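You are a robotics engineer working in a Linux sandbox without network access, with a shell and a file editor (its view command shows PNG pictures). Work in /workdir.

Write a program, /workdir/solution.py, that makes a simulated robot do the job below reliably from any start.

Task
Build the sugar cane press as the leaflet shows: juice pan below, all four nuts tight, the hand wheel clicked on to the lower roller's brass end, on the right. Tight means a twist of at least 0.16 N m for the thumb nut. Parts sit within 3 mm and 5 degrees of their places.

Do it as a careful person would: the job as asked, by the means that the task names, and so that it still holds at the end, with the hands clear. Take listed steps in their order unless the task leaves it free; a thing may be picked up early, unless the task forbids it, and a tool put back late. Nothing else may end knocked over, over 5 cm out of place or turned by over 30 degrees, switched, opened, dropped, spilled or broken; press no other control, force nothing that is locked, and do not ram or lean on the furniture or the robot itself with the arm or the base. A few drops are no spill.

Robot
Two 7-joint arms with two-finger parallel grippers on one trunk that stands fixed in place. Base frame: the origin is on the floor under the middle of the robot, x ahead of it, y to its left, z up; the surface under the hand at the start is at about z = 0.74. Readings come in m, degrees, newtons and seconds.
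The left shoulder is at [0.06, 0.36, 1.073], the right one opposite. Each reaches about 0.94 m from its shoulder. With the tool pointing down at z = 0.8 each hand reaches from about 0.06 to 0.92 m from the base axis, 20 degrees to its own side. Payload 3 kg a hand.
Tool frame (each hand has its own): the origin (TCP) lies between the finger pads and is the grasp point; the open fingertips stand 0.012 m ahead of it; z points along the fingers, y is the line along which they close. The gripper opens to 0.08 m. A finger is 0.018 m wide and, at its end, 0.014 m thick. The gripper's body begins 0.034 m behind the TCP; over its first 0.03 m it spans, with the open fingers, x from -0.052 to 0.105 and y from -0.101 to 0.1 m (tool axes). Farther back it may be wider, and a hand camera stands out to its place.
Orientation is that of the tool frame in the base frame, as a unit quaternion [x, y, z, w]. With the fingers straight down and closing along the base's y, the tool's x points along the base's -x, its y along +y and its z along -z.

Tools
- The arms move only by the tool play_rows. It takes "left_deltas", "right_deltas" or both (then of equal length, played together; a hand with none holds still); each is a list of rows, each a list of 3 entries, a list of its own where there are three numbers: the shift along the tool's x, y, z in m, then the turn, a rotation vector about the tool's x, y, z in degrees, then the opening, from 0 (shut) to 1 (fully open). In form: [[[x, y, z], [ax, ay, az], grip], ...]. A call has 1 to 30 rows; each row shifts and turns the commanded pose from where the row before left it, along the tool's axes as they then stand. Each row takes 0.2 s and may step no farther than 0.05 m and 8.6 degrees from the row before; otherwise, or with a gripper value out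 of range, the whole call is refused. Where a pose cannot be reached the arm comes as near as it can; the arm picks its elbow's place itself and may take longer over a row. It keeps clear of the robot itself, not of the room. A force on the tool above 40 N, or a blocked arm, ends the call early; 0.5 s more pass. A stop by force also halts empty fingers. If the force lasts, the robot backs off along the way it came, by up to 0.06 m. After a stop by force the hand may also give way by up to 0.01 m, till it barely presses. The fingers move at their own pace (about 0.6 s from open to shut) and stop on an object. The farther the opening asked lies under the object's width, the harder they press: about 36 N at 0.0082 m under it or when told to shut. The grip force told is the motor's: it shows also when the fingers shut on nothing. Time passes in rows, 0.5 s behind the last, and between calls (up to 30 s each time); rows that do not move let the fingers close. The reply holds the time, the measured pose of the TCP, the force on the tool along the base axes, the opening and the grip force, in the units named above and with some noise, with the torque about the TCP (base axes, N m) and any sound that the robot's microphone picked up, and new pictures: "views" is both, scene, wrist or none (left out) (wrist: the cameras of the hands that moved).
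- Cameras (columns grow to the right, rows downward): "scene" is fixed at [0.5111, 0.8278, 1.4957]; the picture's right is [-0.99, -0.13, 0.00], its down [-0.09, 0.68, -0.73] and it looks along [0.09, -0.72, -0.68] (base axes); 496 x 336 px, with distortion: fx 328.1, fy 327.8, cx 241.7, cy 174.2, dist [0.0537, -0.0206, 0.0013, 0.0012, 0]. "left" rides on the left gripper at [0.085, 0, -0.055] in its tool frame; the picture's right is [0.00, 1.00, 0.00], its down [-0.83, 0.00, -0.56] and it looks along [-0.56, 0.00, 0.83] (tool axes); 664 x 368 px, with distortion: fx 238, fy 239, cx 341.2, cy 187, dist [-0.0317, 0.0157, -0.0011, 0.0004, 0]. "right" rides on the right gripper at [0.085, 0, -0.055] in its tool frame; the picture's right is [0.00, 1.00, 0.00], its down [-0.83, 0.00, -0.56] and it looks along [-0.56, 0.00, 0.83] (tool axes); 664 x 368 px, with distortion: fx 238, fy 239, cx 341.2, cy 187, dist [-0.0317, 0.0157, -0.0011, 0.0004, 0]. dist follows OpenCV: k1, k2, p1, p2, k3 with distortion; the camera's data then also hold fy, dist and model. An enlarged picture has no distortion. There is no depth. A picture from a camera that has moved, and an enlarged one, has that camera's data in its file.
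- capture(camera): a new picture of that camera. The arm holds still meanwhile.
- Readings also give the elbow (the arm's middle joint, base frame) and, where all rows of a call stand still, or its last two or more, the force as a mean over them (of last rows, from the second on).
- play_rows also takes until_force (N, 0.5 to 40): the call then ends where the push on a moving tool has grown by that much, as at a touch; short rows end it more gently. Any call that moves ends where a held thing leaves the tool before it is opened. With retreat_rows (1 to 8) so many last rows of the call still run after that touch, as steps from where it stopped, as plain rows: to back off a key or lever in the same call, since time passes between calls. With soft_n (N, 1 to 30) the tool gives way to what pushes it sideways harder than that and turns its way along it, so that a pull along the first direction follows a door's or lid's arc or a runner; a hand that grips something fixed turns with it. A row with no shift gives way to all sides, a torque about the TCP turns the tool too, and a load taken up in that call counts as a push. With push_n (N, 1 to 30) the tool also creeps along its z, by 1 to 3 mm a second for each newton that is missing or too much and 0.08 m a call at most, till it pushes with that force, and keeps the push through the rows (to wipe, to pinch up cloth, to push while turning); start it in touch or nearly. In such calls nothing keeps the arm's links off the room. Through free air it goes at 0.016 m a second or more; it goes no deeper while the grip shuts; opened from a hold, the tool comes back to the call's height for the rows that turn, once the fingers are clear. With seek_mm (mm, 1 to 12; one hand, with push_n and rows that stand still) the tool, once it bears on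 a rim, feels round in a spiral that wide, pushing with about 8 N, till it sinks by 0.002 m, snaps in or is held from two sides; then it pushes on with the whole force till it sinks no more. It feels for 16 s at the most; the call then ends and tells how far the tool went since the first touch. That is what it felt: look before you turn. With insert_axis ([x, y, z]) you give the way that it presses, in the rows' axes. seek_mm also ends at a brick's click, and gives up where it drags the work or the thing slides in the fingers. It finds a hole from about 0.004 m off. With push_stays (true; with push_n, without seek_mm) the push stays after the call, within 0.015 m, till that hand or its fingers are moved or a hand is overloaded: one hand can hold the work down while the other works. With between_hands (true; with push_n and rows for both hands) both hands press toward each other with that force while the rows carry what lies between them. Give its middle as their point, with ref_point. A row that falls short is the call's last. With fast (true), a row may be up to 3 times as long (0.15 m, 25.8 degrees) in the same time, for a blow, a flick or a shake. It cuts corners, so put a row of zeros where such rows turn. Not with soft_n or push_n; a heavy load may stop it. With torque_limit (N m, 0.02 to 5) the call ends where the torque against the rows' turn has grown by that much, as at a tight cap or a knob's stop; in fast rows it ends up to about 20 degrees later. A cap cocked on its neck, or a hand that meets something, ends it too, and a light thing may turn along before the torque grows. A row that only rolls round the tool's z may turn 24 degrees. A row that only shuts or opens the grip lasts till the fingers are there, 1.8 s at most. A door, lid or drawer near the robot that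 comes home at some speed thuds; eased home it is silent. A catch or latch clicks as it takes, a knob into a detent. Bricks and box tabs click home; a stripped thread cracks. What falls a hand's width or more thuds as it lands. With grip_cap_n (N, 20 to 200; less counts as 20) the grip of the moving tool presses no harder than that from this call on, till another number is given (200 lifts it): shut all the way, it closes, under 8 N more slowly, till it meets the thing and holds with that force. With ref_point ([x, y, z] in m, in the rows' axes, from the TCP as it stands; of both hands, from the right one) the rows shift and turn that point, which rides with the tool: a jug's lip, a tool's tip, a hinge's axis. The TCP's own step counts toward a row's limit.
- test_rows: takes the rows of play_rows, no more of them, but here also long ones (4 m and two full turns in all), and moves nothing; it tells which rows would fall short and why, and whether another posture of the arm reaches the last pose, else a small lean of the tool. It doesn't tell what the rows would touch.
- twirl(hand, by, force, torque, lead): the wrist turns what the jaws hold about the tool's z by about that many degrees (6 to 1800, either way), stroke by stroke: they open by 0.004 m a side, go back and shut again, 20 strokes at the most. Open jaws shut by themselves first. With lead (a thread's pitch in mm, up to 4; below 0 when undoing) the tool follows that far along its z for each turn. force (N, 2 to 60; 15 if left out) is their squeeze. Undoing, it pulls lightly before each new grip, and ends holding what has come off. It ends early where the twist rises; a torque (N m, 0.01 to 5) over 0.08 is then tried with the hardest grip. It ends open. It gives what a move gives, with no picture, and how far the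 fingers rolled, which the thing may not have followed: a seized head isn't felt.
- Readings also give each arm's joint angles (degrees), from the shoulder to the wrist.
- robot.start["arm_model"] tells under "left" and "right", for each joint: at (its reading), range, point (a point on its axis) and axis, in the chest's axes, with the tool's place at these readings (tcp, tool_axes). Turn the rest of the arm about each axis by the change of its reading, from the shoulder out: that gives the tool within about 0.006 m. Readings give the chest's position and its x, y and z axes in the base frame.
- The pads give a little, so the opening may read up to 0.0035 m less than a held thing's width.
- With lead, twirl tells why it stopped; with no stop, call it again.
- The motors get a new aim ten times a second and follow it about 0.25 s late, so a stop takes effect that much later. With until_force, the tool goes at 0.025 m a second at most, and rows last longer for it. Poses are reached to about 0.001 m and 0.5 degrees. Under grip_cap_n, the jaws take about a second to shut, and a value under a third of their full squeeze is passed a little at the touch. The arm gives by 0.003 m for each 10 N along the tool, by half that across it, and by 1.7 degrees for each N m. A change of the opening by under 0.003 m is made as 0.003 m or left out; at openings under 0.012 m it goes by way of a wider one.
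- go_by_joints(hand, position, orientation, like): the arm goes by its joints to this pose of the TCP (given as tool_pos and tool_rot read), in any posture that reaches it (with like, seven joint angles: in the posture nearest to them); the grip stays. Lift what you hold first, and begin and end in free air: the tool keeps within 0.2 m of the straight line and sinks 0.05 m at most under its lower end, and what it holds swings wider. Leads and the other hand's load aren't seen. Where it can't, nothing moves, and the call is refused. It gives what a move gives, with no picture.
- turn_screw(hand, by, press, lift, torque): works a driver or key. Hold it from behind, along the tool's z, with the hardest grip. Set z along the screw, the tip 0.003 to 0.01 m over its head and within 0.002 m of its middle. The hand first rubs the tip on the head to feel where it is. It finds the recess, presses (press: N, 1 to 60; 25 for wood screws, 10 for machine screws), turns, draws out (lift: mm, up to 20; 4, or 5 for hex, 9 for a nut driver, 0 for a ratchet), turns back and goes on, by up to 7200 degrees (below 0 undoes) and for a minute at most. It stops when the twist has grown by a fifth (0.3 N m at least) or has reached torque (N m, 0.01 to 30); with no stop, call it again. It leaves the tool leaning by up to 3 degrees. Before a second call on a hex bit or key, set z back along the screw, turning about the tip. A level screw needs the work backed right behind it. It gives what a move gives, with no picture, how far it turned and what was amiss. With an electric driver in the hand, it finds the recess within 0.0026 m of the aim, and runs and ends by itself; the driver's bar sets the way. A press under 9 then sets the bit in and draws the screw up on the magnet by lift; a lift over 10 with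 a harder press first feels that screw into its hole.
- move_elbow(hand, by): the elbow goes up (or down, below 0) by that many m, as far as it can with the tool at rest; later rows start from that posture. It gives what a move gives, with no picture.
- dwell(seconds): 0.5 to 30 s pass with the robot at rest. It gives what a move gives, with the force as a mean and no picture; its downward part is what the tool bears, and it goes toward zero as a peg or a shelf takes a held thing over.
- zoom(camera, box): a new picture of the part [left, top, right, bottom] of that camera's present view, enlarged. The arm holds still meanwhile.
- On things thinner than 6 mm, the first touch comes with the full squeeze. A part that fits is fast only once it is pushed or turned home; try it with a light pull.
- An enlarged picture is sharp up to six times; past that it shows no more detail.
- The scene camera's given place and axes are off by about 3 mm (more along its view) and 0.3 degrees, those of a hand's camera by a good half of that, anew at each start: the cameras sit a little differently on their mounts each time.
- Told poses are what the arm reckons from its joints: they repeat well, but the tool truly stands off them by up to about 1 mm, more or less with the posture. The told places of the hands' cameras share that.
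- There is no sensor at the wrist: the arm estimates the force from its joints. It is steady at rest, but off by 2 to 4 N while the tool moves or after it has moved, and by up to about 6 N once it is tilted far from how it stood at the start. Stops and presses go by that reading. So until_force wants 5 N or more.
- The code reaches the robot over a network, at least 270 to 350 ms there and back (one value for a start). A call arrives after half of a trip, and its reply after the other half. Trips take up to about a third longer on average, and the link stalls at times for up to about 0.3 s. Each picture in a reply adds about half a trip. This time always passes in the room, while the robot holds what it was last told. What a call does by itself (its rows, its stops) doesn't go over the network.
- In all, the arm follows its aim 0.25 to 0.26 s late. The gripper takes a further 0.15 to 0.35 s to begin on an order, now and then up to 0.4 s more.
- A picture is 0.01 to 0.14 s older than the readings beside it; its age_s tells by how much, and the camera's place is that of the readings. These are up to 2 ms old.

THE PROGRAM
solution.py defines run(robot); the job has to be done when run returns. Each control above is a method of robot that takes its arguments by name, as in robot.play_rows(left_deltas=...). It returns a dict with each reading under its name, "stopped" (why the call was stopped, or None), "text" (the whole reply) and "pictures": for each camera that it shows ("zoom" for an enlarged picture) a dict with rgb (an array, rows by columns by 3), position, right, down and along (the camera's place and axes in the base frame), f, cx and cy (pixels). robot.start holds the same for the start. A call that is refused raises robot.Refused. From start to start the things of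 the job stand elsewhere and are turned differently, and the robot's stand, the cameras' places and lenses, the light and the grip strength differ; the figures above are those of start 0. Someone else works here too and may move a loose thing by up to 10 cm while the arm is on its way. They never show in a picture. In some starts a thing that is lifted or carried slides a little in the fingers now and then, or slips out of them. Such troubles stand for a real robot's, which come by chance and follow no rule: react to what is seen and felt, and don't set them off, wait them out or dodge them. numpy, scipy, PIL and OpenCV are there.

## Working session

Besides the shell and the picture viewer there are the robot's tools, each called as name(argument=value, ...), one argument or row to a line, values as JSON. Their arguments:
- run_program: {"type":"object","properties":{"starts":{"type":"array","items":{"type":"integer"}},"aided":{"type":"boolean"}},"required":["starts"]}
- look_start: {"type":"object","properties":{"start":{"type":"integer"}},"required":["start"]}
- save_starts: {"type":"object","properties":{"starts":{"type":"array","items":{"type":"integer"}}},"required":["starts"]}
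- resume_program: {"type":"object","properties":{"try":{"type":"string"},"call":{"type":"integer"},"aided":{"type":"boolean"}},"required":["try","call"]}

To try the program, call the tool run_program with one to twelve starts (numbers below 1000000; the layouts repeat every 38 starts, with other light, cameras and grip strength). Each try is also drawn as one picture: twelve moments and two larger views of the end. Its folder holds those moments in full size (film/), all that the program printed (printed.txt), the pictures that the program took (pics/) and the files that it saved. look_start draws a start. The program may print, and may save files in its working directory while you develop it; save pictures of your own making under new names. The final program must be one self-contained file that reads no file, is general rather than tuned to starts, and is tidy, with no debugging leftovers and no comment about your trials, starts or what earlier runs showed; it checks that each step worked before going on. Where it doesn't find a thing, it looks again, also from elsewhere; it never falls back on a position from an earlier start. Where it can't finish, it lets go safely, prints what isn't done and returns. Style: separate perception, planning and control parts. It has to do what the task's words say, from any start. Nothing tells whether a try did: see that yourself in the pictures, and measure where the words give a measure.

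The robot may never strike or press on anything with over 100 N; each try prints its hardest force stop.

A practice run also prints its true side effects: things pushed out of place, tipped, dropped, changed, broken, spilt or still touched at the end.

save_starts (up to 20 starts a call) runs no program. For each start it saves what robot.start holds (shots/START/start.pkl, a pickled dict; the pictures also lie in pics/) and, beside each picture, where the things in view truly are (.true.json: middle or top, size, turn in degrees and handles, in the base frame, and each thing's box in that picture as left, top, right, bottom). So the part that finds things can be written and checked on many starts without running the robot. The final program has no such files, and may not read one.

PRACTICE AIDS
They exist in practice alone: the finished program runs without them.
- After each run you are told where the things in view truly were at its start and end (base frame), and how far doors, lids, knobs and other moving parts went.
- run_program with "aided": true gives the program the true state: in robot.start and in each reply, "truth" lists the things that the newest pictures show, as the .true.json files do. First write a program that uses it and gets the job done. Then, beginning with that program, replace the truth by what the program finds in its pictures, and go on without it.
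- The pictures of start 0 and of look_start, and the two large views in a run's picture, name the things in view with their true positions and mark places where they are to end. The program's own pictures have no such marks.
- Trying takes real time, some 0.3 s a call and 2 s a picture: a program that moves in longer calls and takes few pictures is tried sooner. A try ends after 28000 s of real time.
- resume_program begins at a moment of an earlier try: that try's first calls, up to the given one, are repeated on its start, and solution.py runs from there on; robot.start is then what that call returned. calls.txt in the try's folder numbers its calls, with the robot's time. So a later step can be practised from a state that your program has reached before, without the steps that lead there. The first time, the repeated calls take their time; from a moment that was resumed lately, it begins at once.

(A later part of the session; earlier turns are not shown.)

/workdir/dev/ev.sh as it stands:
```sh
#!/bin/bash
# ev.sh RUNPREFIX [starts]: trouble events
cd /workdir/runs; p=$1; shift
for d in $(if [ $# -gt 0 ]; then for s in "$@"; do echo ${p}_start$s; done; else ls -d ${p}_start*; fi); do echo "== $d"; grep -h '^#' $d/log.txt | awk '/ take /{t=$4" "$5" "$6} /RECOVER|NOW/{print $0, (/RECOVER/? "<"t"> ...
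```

```bash
cd /workdir; ls; cat dev/build.sh; bash dev/ev.sh 050 417 | tail -40
```

```text
dev
pics
runs
shots
solution.py
src
start0
#!/bin/bash
# build.sh [extra dev file]: src -> solution.py
cd /workdir; cat src/[a-z]_*.py > dev/lib.py; cat src/[a-z]_*.py "$@" > solution.py
== 050_start417
54 the juice pan slipped <right juice pan>
60 the hand touched something on its way to the juice pan <right juice pan>
70 the fingers missed the juice pan <right juice pan>
81 NOW juice pan [0.564  0.1582 0.755 ] views [78, 81] (('jui', 0.592, 0.14, 0.773, 1, 0.56), 0, array([-0.1, -0. ,  1. ])) true [([0.591, 0.14, 0.773], 91, 5)] 
89 NOW juice pan [ 0.3643 -0.2128  0.755 ] views [86, 89] None true [([0.591, 0.14, 0.773], 91, 5)] 
99 NOW juice pan [ 0.3794 -0.2253  0.755 ] views [96, 99] None true [([0.591, 0.14, 0.773], 91, 5)] 
113 NOW juice pan [ 0.3797 -0.1927  0.755 ] views [109, 113] None true [([0.591, 0.14, 0.773], 91, 5)] 
122 NOW juice pan [ 0.3493 -0.23    0.755 ] views [119, 122] None true [([0.591, 0.14, 0.773], 91, 5)] 
137 NOW juice pan [0.5636 0.1275 0.755 ] views [134, 137] (('jui', 0.593, 0.14, 0.773, 1, 0.65), 1, array([-0.1,  0. ,  1. ])) true [([0.591, 0.14, 0.773], 91, 5)] 
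149 NOW looked [0.5478 0.1408 0.7808] missing ['juice pan'] 
156 the fingers missed the juice pan <right juice pan>
166 the fingers missed the juice pan <right juice pan>
176 NOW juice pan [0.5607 0.1503 0.755 ] views [173, 176] (('jui', 0.589, 0.139, 0.773, 1, 0.56), -179, array([0.1, 0. , 1. ])) true [([0.588, 0.139, 0.773], 91, 5)] 
184 NOW juice pan [ 0.3649 -0.2126  0.755 ] views [181, 184] None true [([0.588, 0.139, 0.773], 91, 5)] 
194 NOW juice pan [ 0.3772 -0.2254  0.755 ] views [191, 194] None true [([0.588, 0.139, 0.773], 91, 5)] 
208 NOW juice pan [ 0.3787 -0.192   0.755 ] views [204, 208] None true [([0.588, 0.139, 0.773], 91, 5)] 
217 NOW juice pan [ 0.351  -0.2264  0.755 ] views [214, 217] None true [([0.588, 0.139, 0.773], 91, 5)] 
232 NOW juice pan [0.5635 0.1249 0.755 ] views [229, 232] (('jui', 0.59, 0.139, 0.774, 1, 0.62), -179, array([ 0.1, -0. ,  1. ])) true [([0.588, 0.139, 0.773], 91, 5)] 
238 NOW juice pan [0.5645 0.1217 0.755 ] views [235, 238] (('jui', 0.589, 0.139, 0.773, 1, 0.68), -179, array([ 0.1, -0. ,  1. ])) true [([0.588, 0.139, 0.773], 91, 5)] 
254 NOW juice pan [0.5544 0.1682 0.755 ] views [251, 254] (('jui', 0.589, 0.139, 0.772, 1, 0.58), 180, array([0., 0., 1.])) true [([0.588, 0.139, 0.773], 91, 5)] 
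259 NOW looked [0.5445 0.1383 0.7819] missing ['juice pan'] 
270 NOW juice pan [0.5554 0.1504 0.755 ] views [267, 270] (('jui', 0.589, 0.14, 0.773, 1, 0.55), -179, array([0.1, 0. , 1. ])) true [([0.588, 0.139, 0.773], 91, 5)] 
279 NOW juice pan [0.5478 0.15   0.755 ] views [276, 279] (('jui', 0.589, 0.14, 0.773, 1, 0.55), -179, array([0.1, 0. , 1. ])) true [([0.588, 0.139, 0.773], 91, 5)] 
302 NOW looked [0.5445 0.1383 0.7819] missing ['juice pan'] 
313 NOW juice pan [0.5625 0.156  0.755 ] views [310, 313] (('jui', 0.589, 0.139, 0.773, 1, 0.58), 0, array([-0.1, -0. ,  1. ])) true [([0.588, 0.139, 0.773], 91, 5)] 
322 NOW juice pan [0.551  0.1471 0.755 ] views [319, 322] (('jui', 0.589, 0.139, 0.773, 1, 0.55), 1, array([-0.1, -0. ,  1. ])) true [([0.588, 0.139, 0.773], 91, 5)] 
347 NOW looked [0.5445 0.1383 0.7819] missing ['juice pan'] 
```

```bash
cd /workdir; cat runs/050_start417/log.txt | head -80; ls runs/050_start417
```

```text
2 3.6 play_rows right 12 {} [0.3395, -0.64, 1.0932] F [-1.2, 0.7, 0.9] M [-0.17, -0.18, -0.04] w 0.0799 0.0 J [-10.0, -32.7, -31.2, 142.7, -17.5, 67.1, -75.1]  
4 9.7 play_rows left 24 {} [0.607, 0.0796, 1.1253] F [1.8, 0.0, -1.1] M [0.19, 0.11, -0.06] w 0.0799 0.0 J [19.2, -0.4, 10.0, 117.7, -16.9, 42.7, -140.4]  
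7 12.7 play_rows left 6 {} [0.6025, 0.1411, 1.0024] F [0.8, -0.3, 0.5] M [0.25, -0.05, 0.06] w 0.0799 0.0 J [14.4, 3.7, 3.9, 134.0, -65.0, 12.5, -101.2]  
8 14.0 dwell right 0 {'seconds': 0.5} [0.3395, -0.6401, 1.0932] F [-1.2, -0.8, 2.3] M [-0.04, -0.18, 0.08] w 0.0799 0.1 J [-10.1, -32.7, -31.2, 142.7, -17.6, 67.1, -75.0]  
11 18.7 play_rows left 15 {} [0.6588, 0.1635, 1.0149] F [-1.5, 0.7, -0.9] M [-0.08, -0.31, 0.15] w 0.0799 0.2 J [14.3, 18.0, 5.5, 102.5, -7.0, 61.5, -67.1]  
12 20.0 dwell right 0 {'seconds': 0.5} [0.3396, -0.6398, 1.0932] F [-3.2, -0.8, 1.8] M [-0.1, -0.38, 0.0] w 0.0799 0.1 J [-10.1, -32.7, -31.2, 142.7, -17.6, 67.1, -74.9]  
15 24.1 play_rows left 12 {} [0.6774, 0.1412, 1.0154] F [-2.0, 0.5, -1.4] M [-0.03, -0.16, 0.27] w 0.0799 0.1 J [20.2, 34.9, -3.5, 74.1, 7.6, 90.1, 15.9]  
16 25.4 dwell right 0 {'seconds': 0.5} [0.3396, -0.6398, 1.0932] F [-2.2, 0.3, 1.3] M [-0.23, -0.25, -0.07] w 0.0799 0.0 J [-10.1, -32.7, -31.2, 142.7, -17.6, 67.1, -74.9]  
# 17 cal left [ 0.2 -0.4 -0.5]mm [-0.09  0.05 -0.1 ]deg [657.9 139.8 740. ]mm [ 0.    0.   -0.01]deg {'green': 0.8947368421052632, 'grey': 0.9244712990936556}
19 32.2 play_rows left 24 {} [0.6351, 0.2399, 1.0657] F [1.0, -1.2, -1.6] M [0.14, -0.02, -0.07] w 0.0799 0.0 J [4.6, -2.1, 7.6, 129.9, -9.6, 29.0, -160.4]  
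22 35.2 play_rows left 6 {} [0.5615, 0.4431, 1.0656] F [3.4, -2.5, -1.6] M [0.31, 0.31, 0.15] w 0.0799 0.1 J [-7.3, -14.9, -1.2, 143.3, -17.3, 30.3, -145.0]  
25 40.2 play_rows left 15 {} [0.3405, 0.6404, 1.0945] F [-0.6, -0.3, -2.1] M [0.15, -0.19, 0.04] w 0.0799 0.0 J [-33.4, -28.3, -10.4, 143.0, -5.7, 64.8, -85.2]  
27 46.3 play_rows right 21 {} [0.6019, 0.1388, 1.0031] F [-1.5, 1.7, 1.7] M [-0.19, -0.02, -0.19] w 0.0799 0.1 J [37.5, 27.6, 9.6, 98.1, -54.0, 38.5, -96.2]  
28 47.6 dwell right 0 {'seconds': 0.5} [0.6018, 0.1389, 1.003] F [-1.4, 1.7, 1.7] M [-0.19, -0.01, -0.19] w 0.0799 0.1 J [37.5, 27.6, 9.6, 98.1, -54.0, 38.5, -96.2]  
31 52.3 play_rows right 15 {} [0.6579, 0.1164, 1.0155] F [-2.3, 0.9, 2.1] M [-0.23, -0.32, -0.1] w 0.0799 0.0 J [34.9, 50.6, 9.4, 49.5, -11.3, 83.7, -47.4]  
32 53.6 dwell right 0 {'seconds': 0.5} [0.6578, 0.1165, 1.0154] F [-1.0, 0.8, 1.5] M [-0.19, -0.16, -0.15] w 0.0799 0.1 J [34.9, 50.6, 9.4, 49.5, -11.3, 83.7, -47.3]  
35 58.4 play_rows right 12 {} [0.6354, 0.14, 1.0142] F [-1.9, 0.6, 1.5] M [-0.26, -0.17, -0.04] w 0.0799 0.1 J [40.0, 50.1, 0.3, 50.1, 3.0, 83.6, 39.7]  
36 59.7 dwell right 0 {'seconds': 0.5} [0.6354, 0.14, 1.0142] F [-1.9, 0.6, 1.5] M [-0.27, -0.17, -0.05] w 0.0799 0.1 J [40.0, 50.1, 0.3, 50.1, 3.0, 83.6, 39.7]  
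# 37 cal right [2.2 0.8 0.7]mm [-0.04  0.1   0.1 ]deg [657.9 140.7 740. ]mm [ 0.    0.   -0.11]deg {'green': 0.876010781671159, 'grey': 0.8134556574923547}
39 66.6 play_rows right 24 {} [0.6347, 0.0409, 1.0651] F [-0.1, 1.1, 2.4] M [-0.29, 0.08, -0.14] w 0.0799 0.1 J [21.2, 18.9, 17.8, 100.9, -28.5, 44.7, -125.5]  
42 70.1 play_rows right 9 {} [0.5533, -0.1885, 1.0653] F [-0.7, 2.0, 1.9] M [-0.19, 0.11, -0.06] w 0.0799 0.1 J [10.4, -12.8, 9.6, 141.3, -12.6, 29.3, -150.0]  
# 43 survey [('han', 0.728, -0.032, 0.804, 1.0, 0.85), ('thu', 0.636, -0.025, 0.748, 1.0, 0.83), ('thu', 0.59, -0.066, 0.748, 1.0, 0.83), ('thu', 0.523, -0.121, 0.748, 1.0, 0.82), ('bot', 0.733, 0.393, 0.751, 1.0, 0.75), ('dri', 0.546, 0.373, 0.77, 1.0, 0.74), ('spa', 0.748, 0.287, 0.765, 1.0, 0.73), ('jui', 0.703, -0.183, 0.755, 1.0, 0.71), ('thu', 0.449, 0.07, 0.748, 1.0, 0.69), ('cla', 0.519, -0.008, 0.756, 1.0, 0.67), ('pla', 0.626, 0.373, 0.77, 1.0, 0.67), ('bot', 0.47, 0.375, 0.751, 1.0, 0.62), ('cla', 0.626, 0.521, 0.756, 1.0, 0.56), ('spa', 0.465, 0.168, 0.765, 1.0, 0.52)] leaflet [863.2  97.7 740. ]mm [ 0.    0.   -3.16]deg strangers 81
# 43 take right juice pan [ 0.7027 -0.183   0.755 ] to SEAT [0.6579 0.1407 0.767 ] 0.7 1.0 cpu 16
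45 87.8 play_rows right 9 {} [0.723, -0.2538, 0.8371] F [-0.8, -0.8, -1.2] M [-0.23, -0.06, -0.13] w 0.0137 0.1 J [3.6, 38.6, 6.2, 98.6, -5.9, 43.0, -183.8]  
47 89.5 play_rows right 2 {} [0.7249, -0.256, 0.8075] F [-1.6, -0.2, 1.3] M [-0.1, -0.18, -0.03] w 0.0137 0.1 J [3.3, 42.2, 6.2, 97.4, -6.7, 40.8, -184.1]  
48 92.4 play_rows right 10 {'until_force': 7.0} [0.7246, -0.2557, 0.7628] F [-0.6, -0.1, 2.4] M [-0.11, -0.15, 0.0] w 0.0137 0.0 J [3.4, 47.5, 6.0, 95.7, -7.7, 37.2, -183.4]  
49 93.9 play_rows right 1 {} [0.7246, -0.2557, 0.7628] F [-0.7, -0.1, 2.4] M [-0.06, -0.13, 0.04] w 0.0029 45.3 J [3.3, 47.4, 6.1, 95.8, -7.6, 37.2, -183.6]  
50 95.5 play_rows right 4 {} [0.7242, -0.2556, 0.8367] F [-2.3, 1.9, -2.4] M [-0.42, -0.28, -0.23] w 0.0027 45.0 J [3.3, 38.9, 6.3, 98.2, -6.2, 43.3, -184.2]  
52 100.8 play_rows right 20 {} [0.5839, 0.141, 0.9641] F [-1.3, -0.3, 0.6] M [-0.02, -0.09, -0.11] w 0.0027 45.0 J [44.4, 37.4, -1.1, 79.8, 1.2, 62.7, -47.3]  
53 101.8 play_rows right 1 {} [0.584, 0.1408, 0.9648] F [-1.5, -0.3, -0.8] M [-0.05, -0.05, -0.1] w 0.0027 44.9 J [44.7, 37.5, -1.3, 79.5, 0.9, 63.2, -46.6]  
54 103.4 play_rows right 5 {} [0.5841, 0.1408, 0.8763] F [-1.5, 0.2, 1.4] M [-0.04, -0.02, -0.09] w 0.0 35.1 J [44.2, 43.8, -0.6, 82.6, 0.4, 53.5, -46.3] stopped in row 4 (right hand): the held thing left the tool; the commanded pose is now the measured one {'stopped in row 4 (right hand)': 'the held thing left the tool; the commanded pose is now the measured one'}
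# 54 RECOVER the juice pan slipped
55 107.8 play_rows right 9 {'until_force': 15} [0.5835, 0.1412, 0.9649] F [-1.8, -0.7, -1.2] M [0.01, -0.19, -0.08] w 0.0 34.1 J [43.8, 37.3, -0.1, 80.1, -0.1, 62.5, -46.0]  
57 110.3 play_rows right 3 {} [0.5834, 0.1412, 0.9634] F [-1.3, 1.0, -0.2] M [-0.15, -0.09, -0.04] w 0.014 0.0 J [43.8, 37.4, -0.1, 80.1, -0.1, 62.4, -46.0]  
# 58 pan [-4.9  2.   0. ]mm [0.   0.   0.52]deg [0.653  0.1428 0.767 ] true [([0.607, 0.141, 0.772], 91.0, 4)] seat [0.6579 0.1407 0.767 ]
59 113.5 play_rows right 8 {} [0.5794, 0.1428, 0.8088] F [-1.2, 0.8, 1.5] M [-0.28, -0.16, -0.04] w 0.014 0.0 J [43.3, 50.2, 1.0, 81.8, -1.1, 48.3, -45.7]  
60 116.1 play_rows right 7 {'until_force': 7.0} [0.5789, 0.1424, 0.776] F [-0.3, 0.5, 3.8] M [-0.19, -0.13, -0.12] w 0.0139 0.0 J [44.2, 53.8, -0.2, 80.7, 0.3, 45.9, -46.4] stopped in row 7 (right hand): the force on the tool changed by as much as was asked; the commanded pose now lies on the row's line, as far along as the tool got {'stopped in row 7 (right hand)': "the force on the tool changed by as much as was asked; the commanded pose now lies on the row's line, as far along as the tool got"}
# 60 RECOVER the hand touched something on its way to the juice pan
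61 124.5 play_rows right 19 {'until_force': 15} [0.5826, 0.1396, 0.9635] F [-1.5, 1.5, -1.1] M [-0.42, -0.03, -0.12] w 0.014 0.1 J [43.1, 36.9, 0.8, 80.8, -0.7, 62.0, -45.9]  
63 130.1 play_rows right 21 {} [0.3399, -0.6413, 1.0901] F [-0.4, 1.9, 1.0] M [-0.32, 0.05, -0.03] w 0.014 0.1 J [0.2, -36.2, -40.1, 142.2, -23.6, 69.0, -70.1]  
65 134.6 play_rows left 15 {} [0.5828, 0.1405, 0.962] F [-0.6, 0.4, -0.8] M [-0.12, -0.08, 0.19] w 0.0139 0.0 J [0.1, 11.9, 23.3, 121.5, -6.4, 48.1, -62.8]  
# 66 pan [-36.2   1.    4. ]mm [-0.03  3.    1.03]deg [0.6217 0.1409 0.771 ] true [([0.607, 0.141, 0.772], 91.0, 4)] seat [0.6579 0.1398 0.767 ]
67 138.2 play_rows left 9 {} [0.5479, 0.1406, 0.8156] F [-0.3, 0.5, -1.5] M [-0.15, -0.11, 0.05] w 0.0139 0.0 J [4.7, 25.0, 18.0, 129.5, -17.1, 27.7, -52.7]  
68 140.5 play_rows left 7 {'until_force': 7.0} [0.5479, 0.141, 0.7807] F [-1.1, 0.7, 2.1] M [0.05, -0.02, 0.2] w 0.014 0.2 J [6.6, 29.9, 15.5, 128.2, -19.9, 24.1, -50.7]  
69 141.9 play_rows left 1 {} [0.5478, 0.1408, 0.7808] F [-0.4, 0.6, 1.0] M [0.11, -0.03, 0.14] w 0.0 35.0 J [6.6, 29.9, 15.5, 128.3, -19.9, 24.1, -50.7]  
70 143.3 play_rows left 1 {} [0.5478, 0.1408, 0.7808] F [-0.7, 0.4, 0.9] M [0.1, -0.03, 0.15] w 0.014 0.0 J [6.6, 29.9, 15.5, 128.3, -19.9, 24.1, -50.7]  
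# 70 RECOVER the fingers missed the juice pan
71 151.6 play_rows left 19 {'until_force': 15} [0.5843, 0.1402, 0.9629] F [-1.7, -0.2, -1.4] M [0.01, -0.4, 0.17] w 0.014 0.1 J [-0.3, 12.0, 23.7, 121.2, -6.5, 48.2, -62.7]  
73 155.2 play_rows left 12 {} [0.495, 0.1404, 1.0156] F [2.9, 1.3, -1.3] M [0.0, 0.25, 0.08] w 0.014 0.1 J [3.9, -14.6, 24.3, 149.8, -14.2, 22.8, -139.8]  
76 163.5 play_rows left 30 {} [0.5263, 0.1007, 0.9232] F [-0.8, -0.2, -0.3] M [0.2, -0.11, 0.07] w 0.014 0.2 J [4.9, 11.0, 26.3, 129.8, -23.2, 42.0, 86.5]  
77 164.9 play_rows left 3 {} [0.5292, 0.0973, 0.9138] F [-0.6, 0.0, -0.7] M [-0.06, -0.11, 0.04] w 0.014 0.1 J [5.8, 13.3, 26.0, 128.0, -26.1, 43.5, 110.9]  
80 170.9 play_rows left 21 {} [0.5645, 0.2286, 0.9136] F [-0.7, -1.1, -0.6] M [0.2, -0.06, 0.0] w 0.014 0.0 J [-38.7, 13.6, 50.6, 134.6, 1.9, 34.4, -81.0]  
# 81 NOW juice pan [0.564  0.1582 0.755 ] views [78, 81] (('jui', 0.592, 0.14, 0.773, 1.0, 0.56), 0, array([-0.1, -0. ,  1. ])) true [([0.591, 0.14, 0.773], 91.0, 5)]
83 176.1 play_rows left 15 {} [0.3393, 0.6398, 1.0945] F [0.1, -0.4, -0.9] M [0.07, -0.05, 0.03] w 0.014 0.1 J [-71.3, -30.6, 23.6, 142.9, 12.8, 66.0, -101.1]  
85 181.3 play_rows right 18 {} [0.3529, -0.2135, 0.9262] F [-0.9, -0.4, 1.6] M [-0.08, -0.08, -0.14] w 0.014 0.0 J [10.2, -21.2, 16.6, 162.9, 13.4, 45.2, 15.1]  
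88 184.9 play_rows right 9 {} [0.359, -0.2033, 0.9268] F [-1.9, -1.1, 1.9] M [0.08, -0.13, -0.2] w 0.014 0.0 J [4.4, -23.0, 23.8, 164.9, 27.1, 39.8, 65.0]  
# 89 NOW juice pan [ 0.3643 -0.2128  0.755 ] views [86, 89] None true [([0.591, 0.14, 0.773], 91.0, 5)]
91 193.0 play_rows right 30 {} [0.6088, 0.0181, 1.0069] F [-2.3, 0.0, 2.6] M [-0.2, 0.03, -0.24] w 0.014 0.2 J [13.5, 18.3, 24.1, 110.8, -32.1, 38.4, -100.0]  
92 194.4 play_rows right 3 {} [0.634, 0.04, 1.0152] F [-0.7, 0.7, -0.3] M [-0.09, -0.09, -0.21] w 0.014 0.1 J [13.8, 23.2, 25.6, 103.4, -37.6, 41.0, -118.6]  
95 201.3 play_rows right 24 {} [0.3681, -0.2262, 0.9275] F [1.2, 2.0, 2.2] M [-0.2, -0.09, -0.07] w 0.014 0.1 J [3.1, -19.9, 20.9, 161.1, 14.0, 45.9, 12.0]  
98 204.9 play_rows right 9 {} [0.3743, -0.2154, 0.9277] F [-1.6, -0.7, 2.1] M [-0.09, -0.07, -0.12] w 0.014 0.0 J [-3.6, -22.1, 28.9, 162.9, 28.6, 41.1, 60.8]  
# 99 NOW juice pan [ 0.3794 -0.2253  0.755 ] views [96, 99] None true [([0.591, 0.14, 0.773], 91.0, 5)]
101 211.2 play_rows right 21 {} [0.3407, -0.6409, 1.0923] F [-1.3, 0.5, 0.3] M [-0.11, -0.05, -0.11] w 0.014 0.1 J [-1.1, -35.7, -38.7, 142.1, -22.9, 68.9, -70.7]  
103 216.2 play_rows left 18 {} [0.6352, 0.2409, 1.0149] F [0.4, 0.4, -1.2] M [0.0, -0.14, -0.04] w 0.014 0.0 J [-35.3, 3.8, 46.7, 132.2, -19.3, 23.0, -152.8]  
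106 222.0 play_rows left 18 {} [0.3397, 0.64, 1.0942] F [0.0, -0.6, -2.1] M [-0.01, -0.17, 0.14] w 0.014 0.1 J [-72.1, -30.5, 24.2, 142.7, 13.2, 66.3, -101.0]  
108 228.6 play_rows right 27 {} [0.4147, -0.1321, 0.9128] F [-0.4, -1.7, 2.5] M [0.06, -0.09, -0.24] w 0.014 0.1 J [73.8, -1.0, -39.5, 143.8, -7.9, 48.2, -199.9]  
111 236.5 play_rows right 30 {} [0.372, -0.1881, 0.926] F [-0.7, -0.1, 0.7] M [-0.17, -0.17, -0.07] w 0.014 0.0 J [49.8, -16.2, -23.2, 158.1, -5.0, 44.1, 9.8]  
112 237.9 play_rows right 3 {} [0.3681, -0.1937, 0.9275] F [-1.1, 0.9, 0.1] M [-0.23, -0.15, -0.15] w 0.014 0.0 J [45.7, -17.4, -19.8, 159.3, -3.3, 44.0, 29.6]  
# 113 NOW juice pan [ 0.3797 -0.1927  0.755 ] views [109, 113] None true [([0.591, 0.14, 0.773], 91.0, 5)]
115 245.0 play_rows right 24 {} [0.3529, 0.0212, 1.0156] F [-1.3, -0.8, 2.0] M [-0.07, -0.17, -0.07] w 0.014 0.1 J [74.3, -12.4, -17.9, 144.3, -38.4, 39.9, -95.6]  
118 252.2 play_rows right 24 {} [0.3972, -0.2305, 0.9219] F [-0.7, 0.8, -1.3] M [-0.25, 0.14, 0.03] w 0.014 0.1 J [49.3, -2.8, -32.0, 143.5, 7.5, 65.7, 13.2]  
121 255.9 play_rows right 9 {} [0.3735, -0.2714, 0.921] F [-0.2, 2.2, 1.6] M [-0.46, 0.04, 0.05] w 0.014 0.2 J [39.9, -19.8, -36.8, 161.4, 18.4, 48.0, 52.1]  
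# 122 NOW juice pan [ 0.3493 -0.23    0.755 ] views [119, 122] None true [([0.591, 0.14, 0.773], 91.0, 5)]
124 260.9 play_rows right 15 {} [0.3412, -0.6409, 1.0922] F [-2.1, 1.0, 0.9] M [-0.3, -0.22, -0.04] w 0.014 0.1 J [24.0, -54.3, -55.4, 139.7, -42.3, 81.6, -53.9]  
126 264.7 play_rows left 12 {} [0.3805, 0.2143, 1.0148] F [-0.1, 2.0, -2.2] M [-0.13, -0.16, 0.15] w 0.014 0.0 J [-24.3, -55.2, 60.6, 157.7, 26.6, 56.7, -112.3]  
129 272.6 play_rows left 30 {} [0.5324, 0.451, 1.0154] F [0.7, -0.6, -2.6] M [0.18, -0.09, 0.1] w 0.014 0.1 J [-90.8, -48.8, 71.8, 142.3, 72.1, 62.7, 44.1]  
130 274.7 play_rows left 6 {} [0.5626, 0.4976, 1.0149] F [0.4, -1.4, 0.1] M [0.06, -0.05, 0.14] w 0.014 0.1 J [-106.3, -44.7, 78.3, 134.3, 74.7, 67.5, 83.2]  
133 282.2 play_rows left 27 {} [0.529, 0.189, 0.9133] F [-0.2, 1.0, -1.2] M [0.02, -0.17, 0.18] w 0.014 0.2 J [-77.8, -32.9, 97.8, 138.2, 62.6, 45.3, -85.3]  
136 291.4 play_rows left 26 {} [0.5736, 0.1211, 0.9281] F [0.1, -0.5, -2.2] M [0.06, 0.04, -0.15] w 0.014 0.0 J [-33.7, 22.3, 58.5, 127.7, -31.3, 36.1, -163.5]  
# 137 NOW juice pan [0.5636 0.1275 0.755 ] views [134, 137] (('jui', 0.593, 0.14, 0.773, 1.0, 0.65), 1, array([-0.1,  0. ,  1. ])) true [([0.591, 0.14, 0.773], 91.0, 5)]
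calls.txt
film
film.png
log.txt
pics
printed.txt
solution.py
state_043_survey.pkl
state_055_trouble.pkl
state_061_trouble.pkl
state_071_trouble.pkl
state_157_trouble.pkl
state_167_trouble.pkl
state_347_jui.pkl
views.pkl
```

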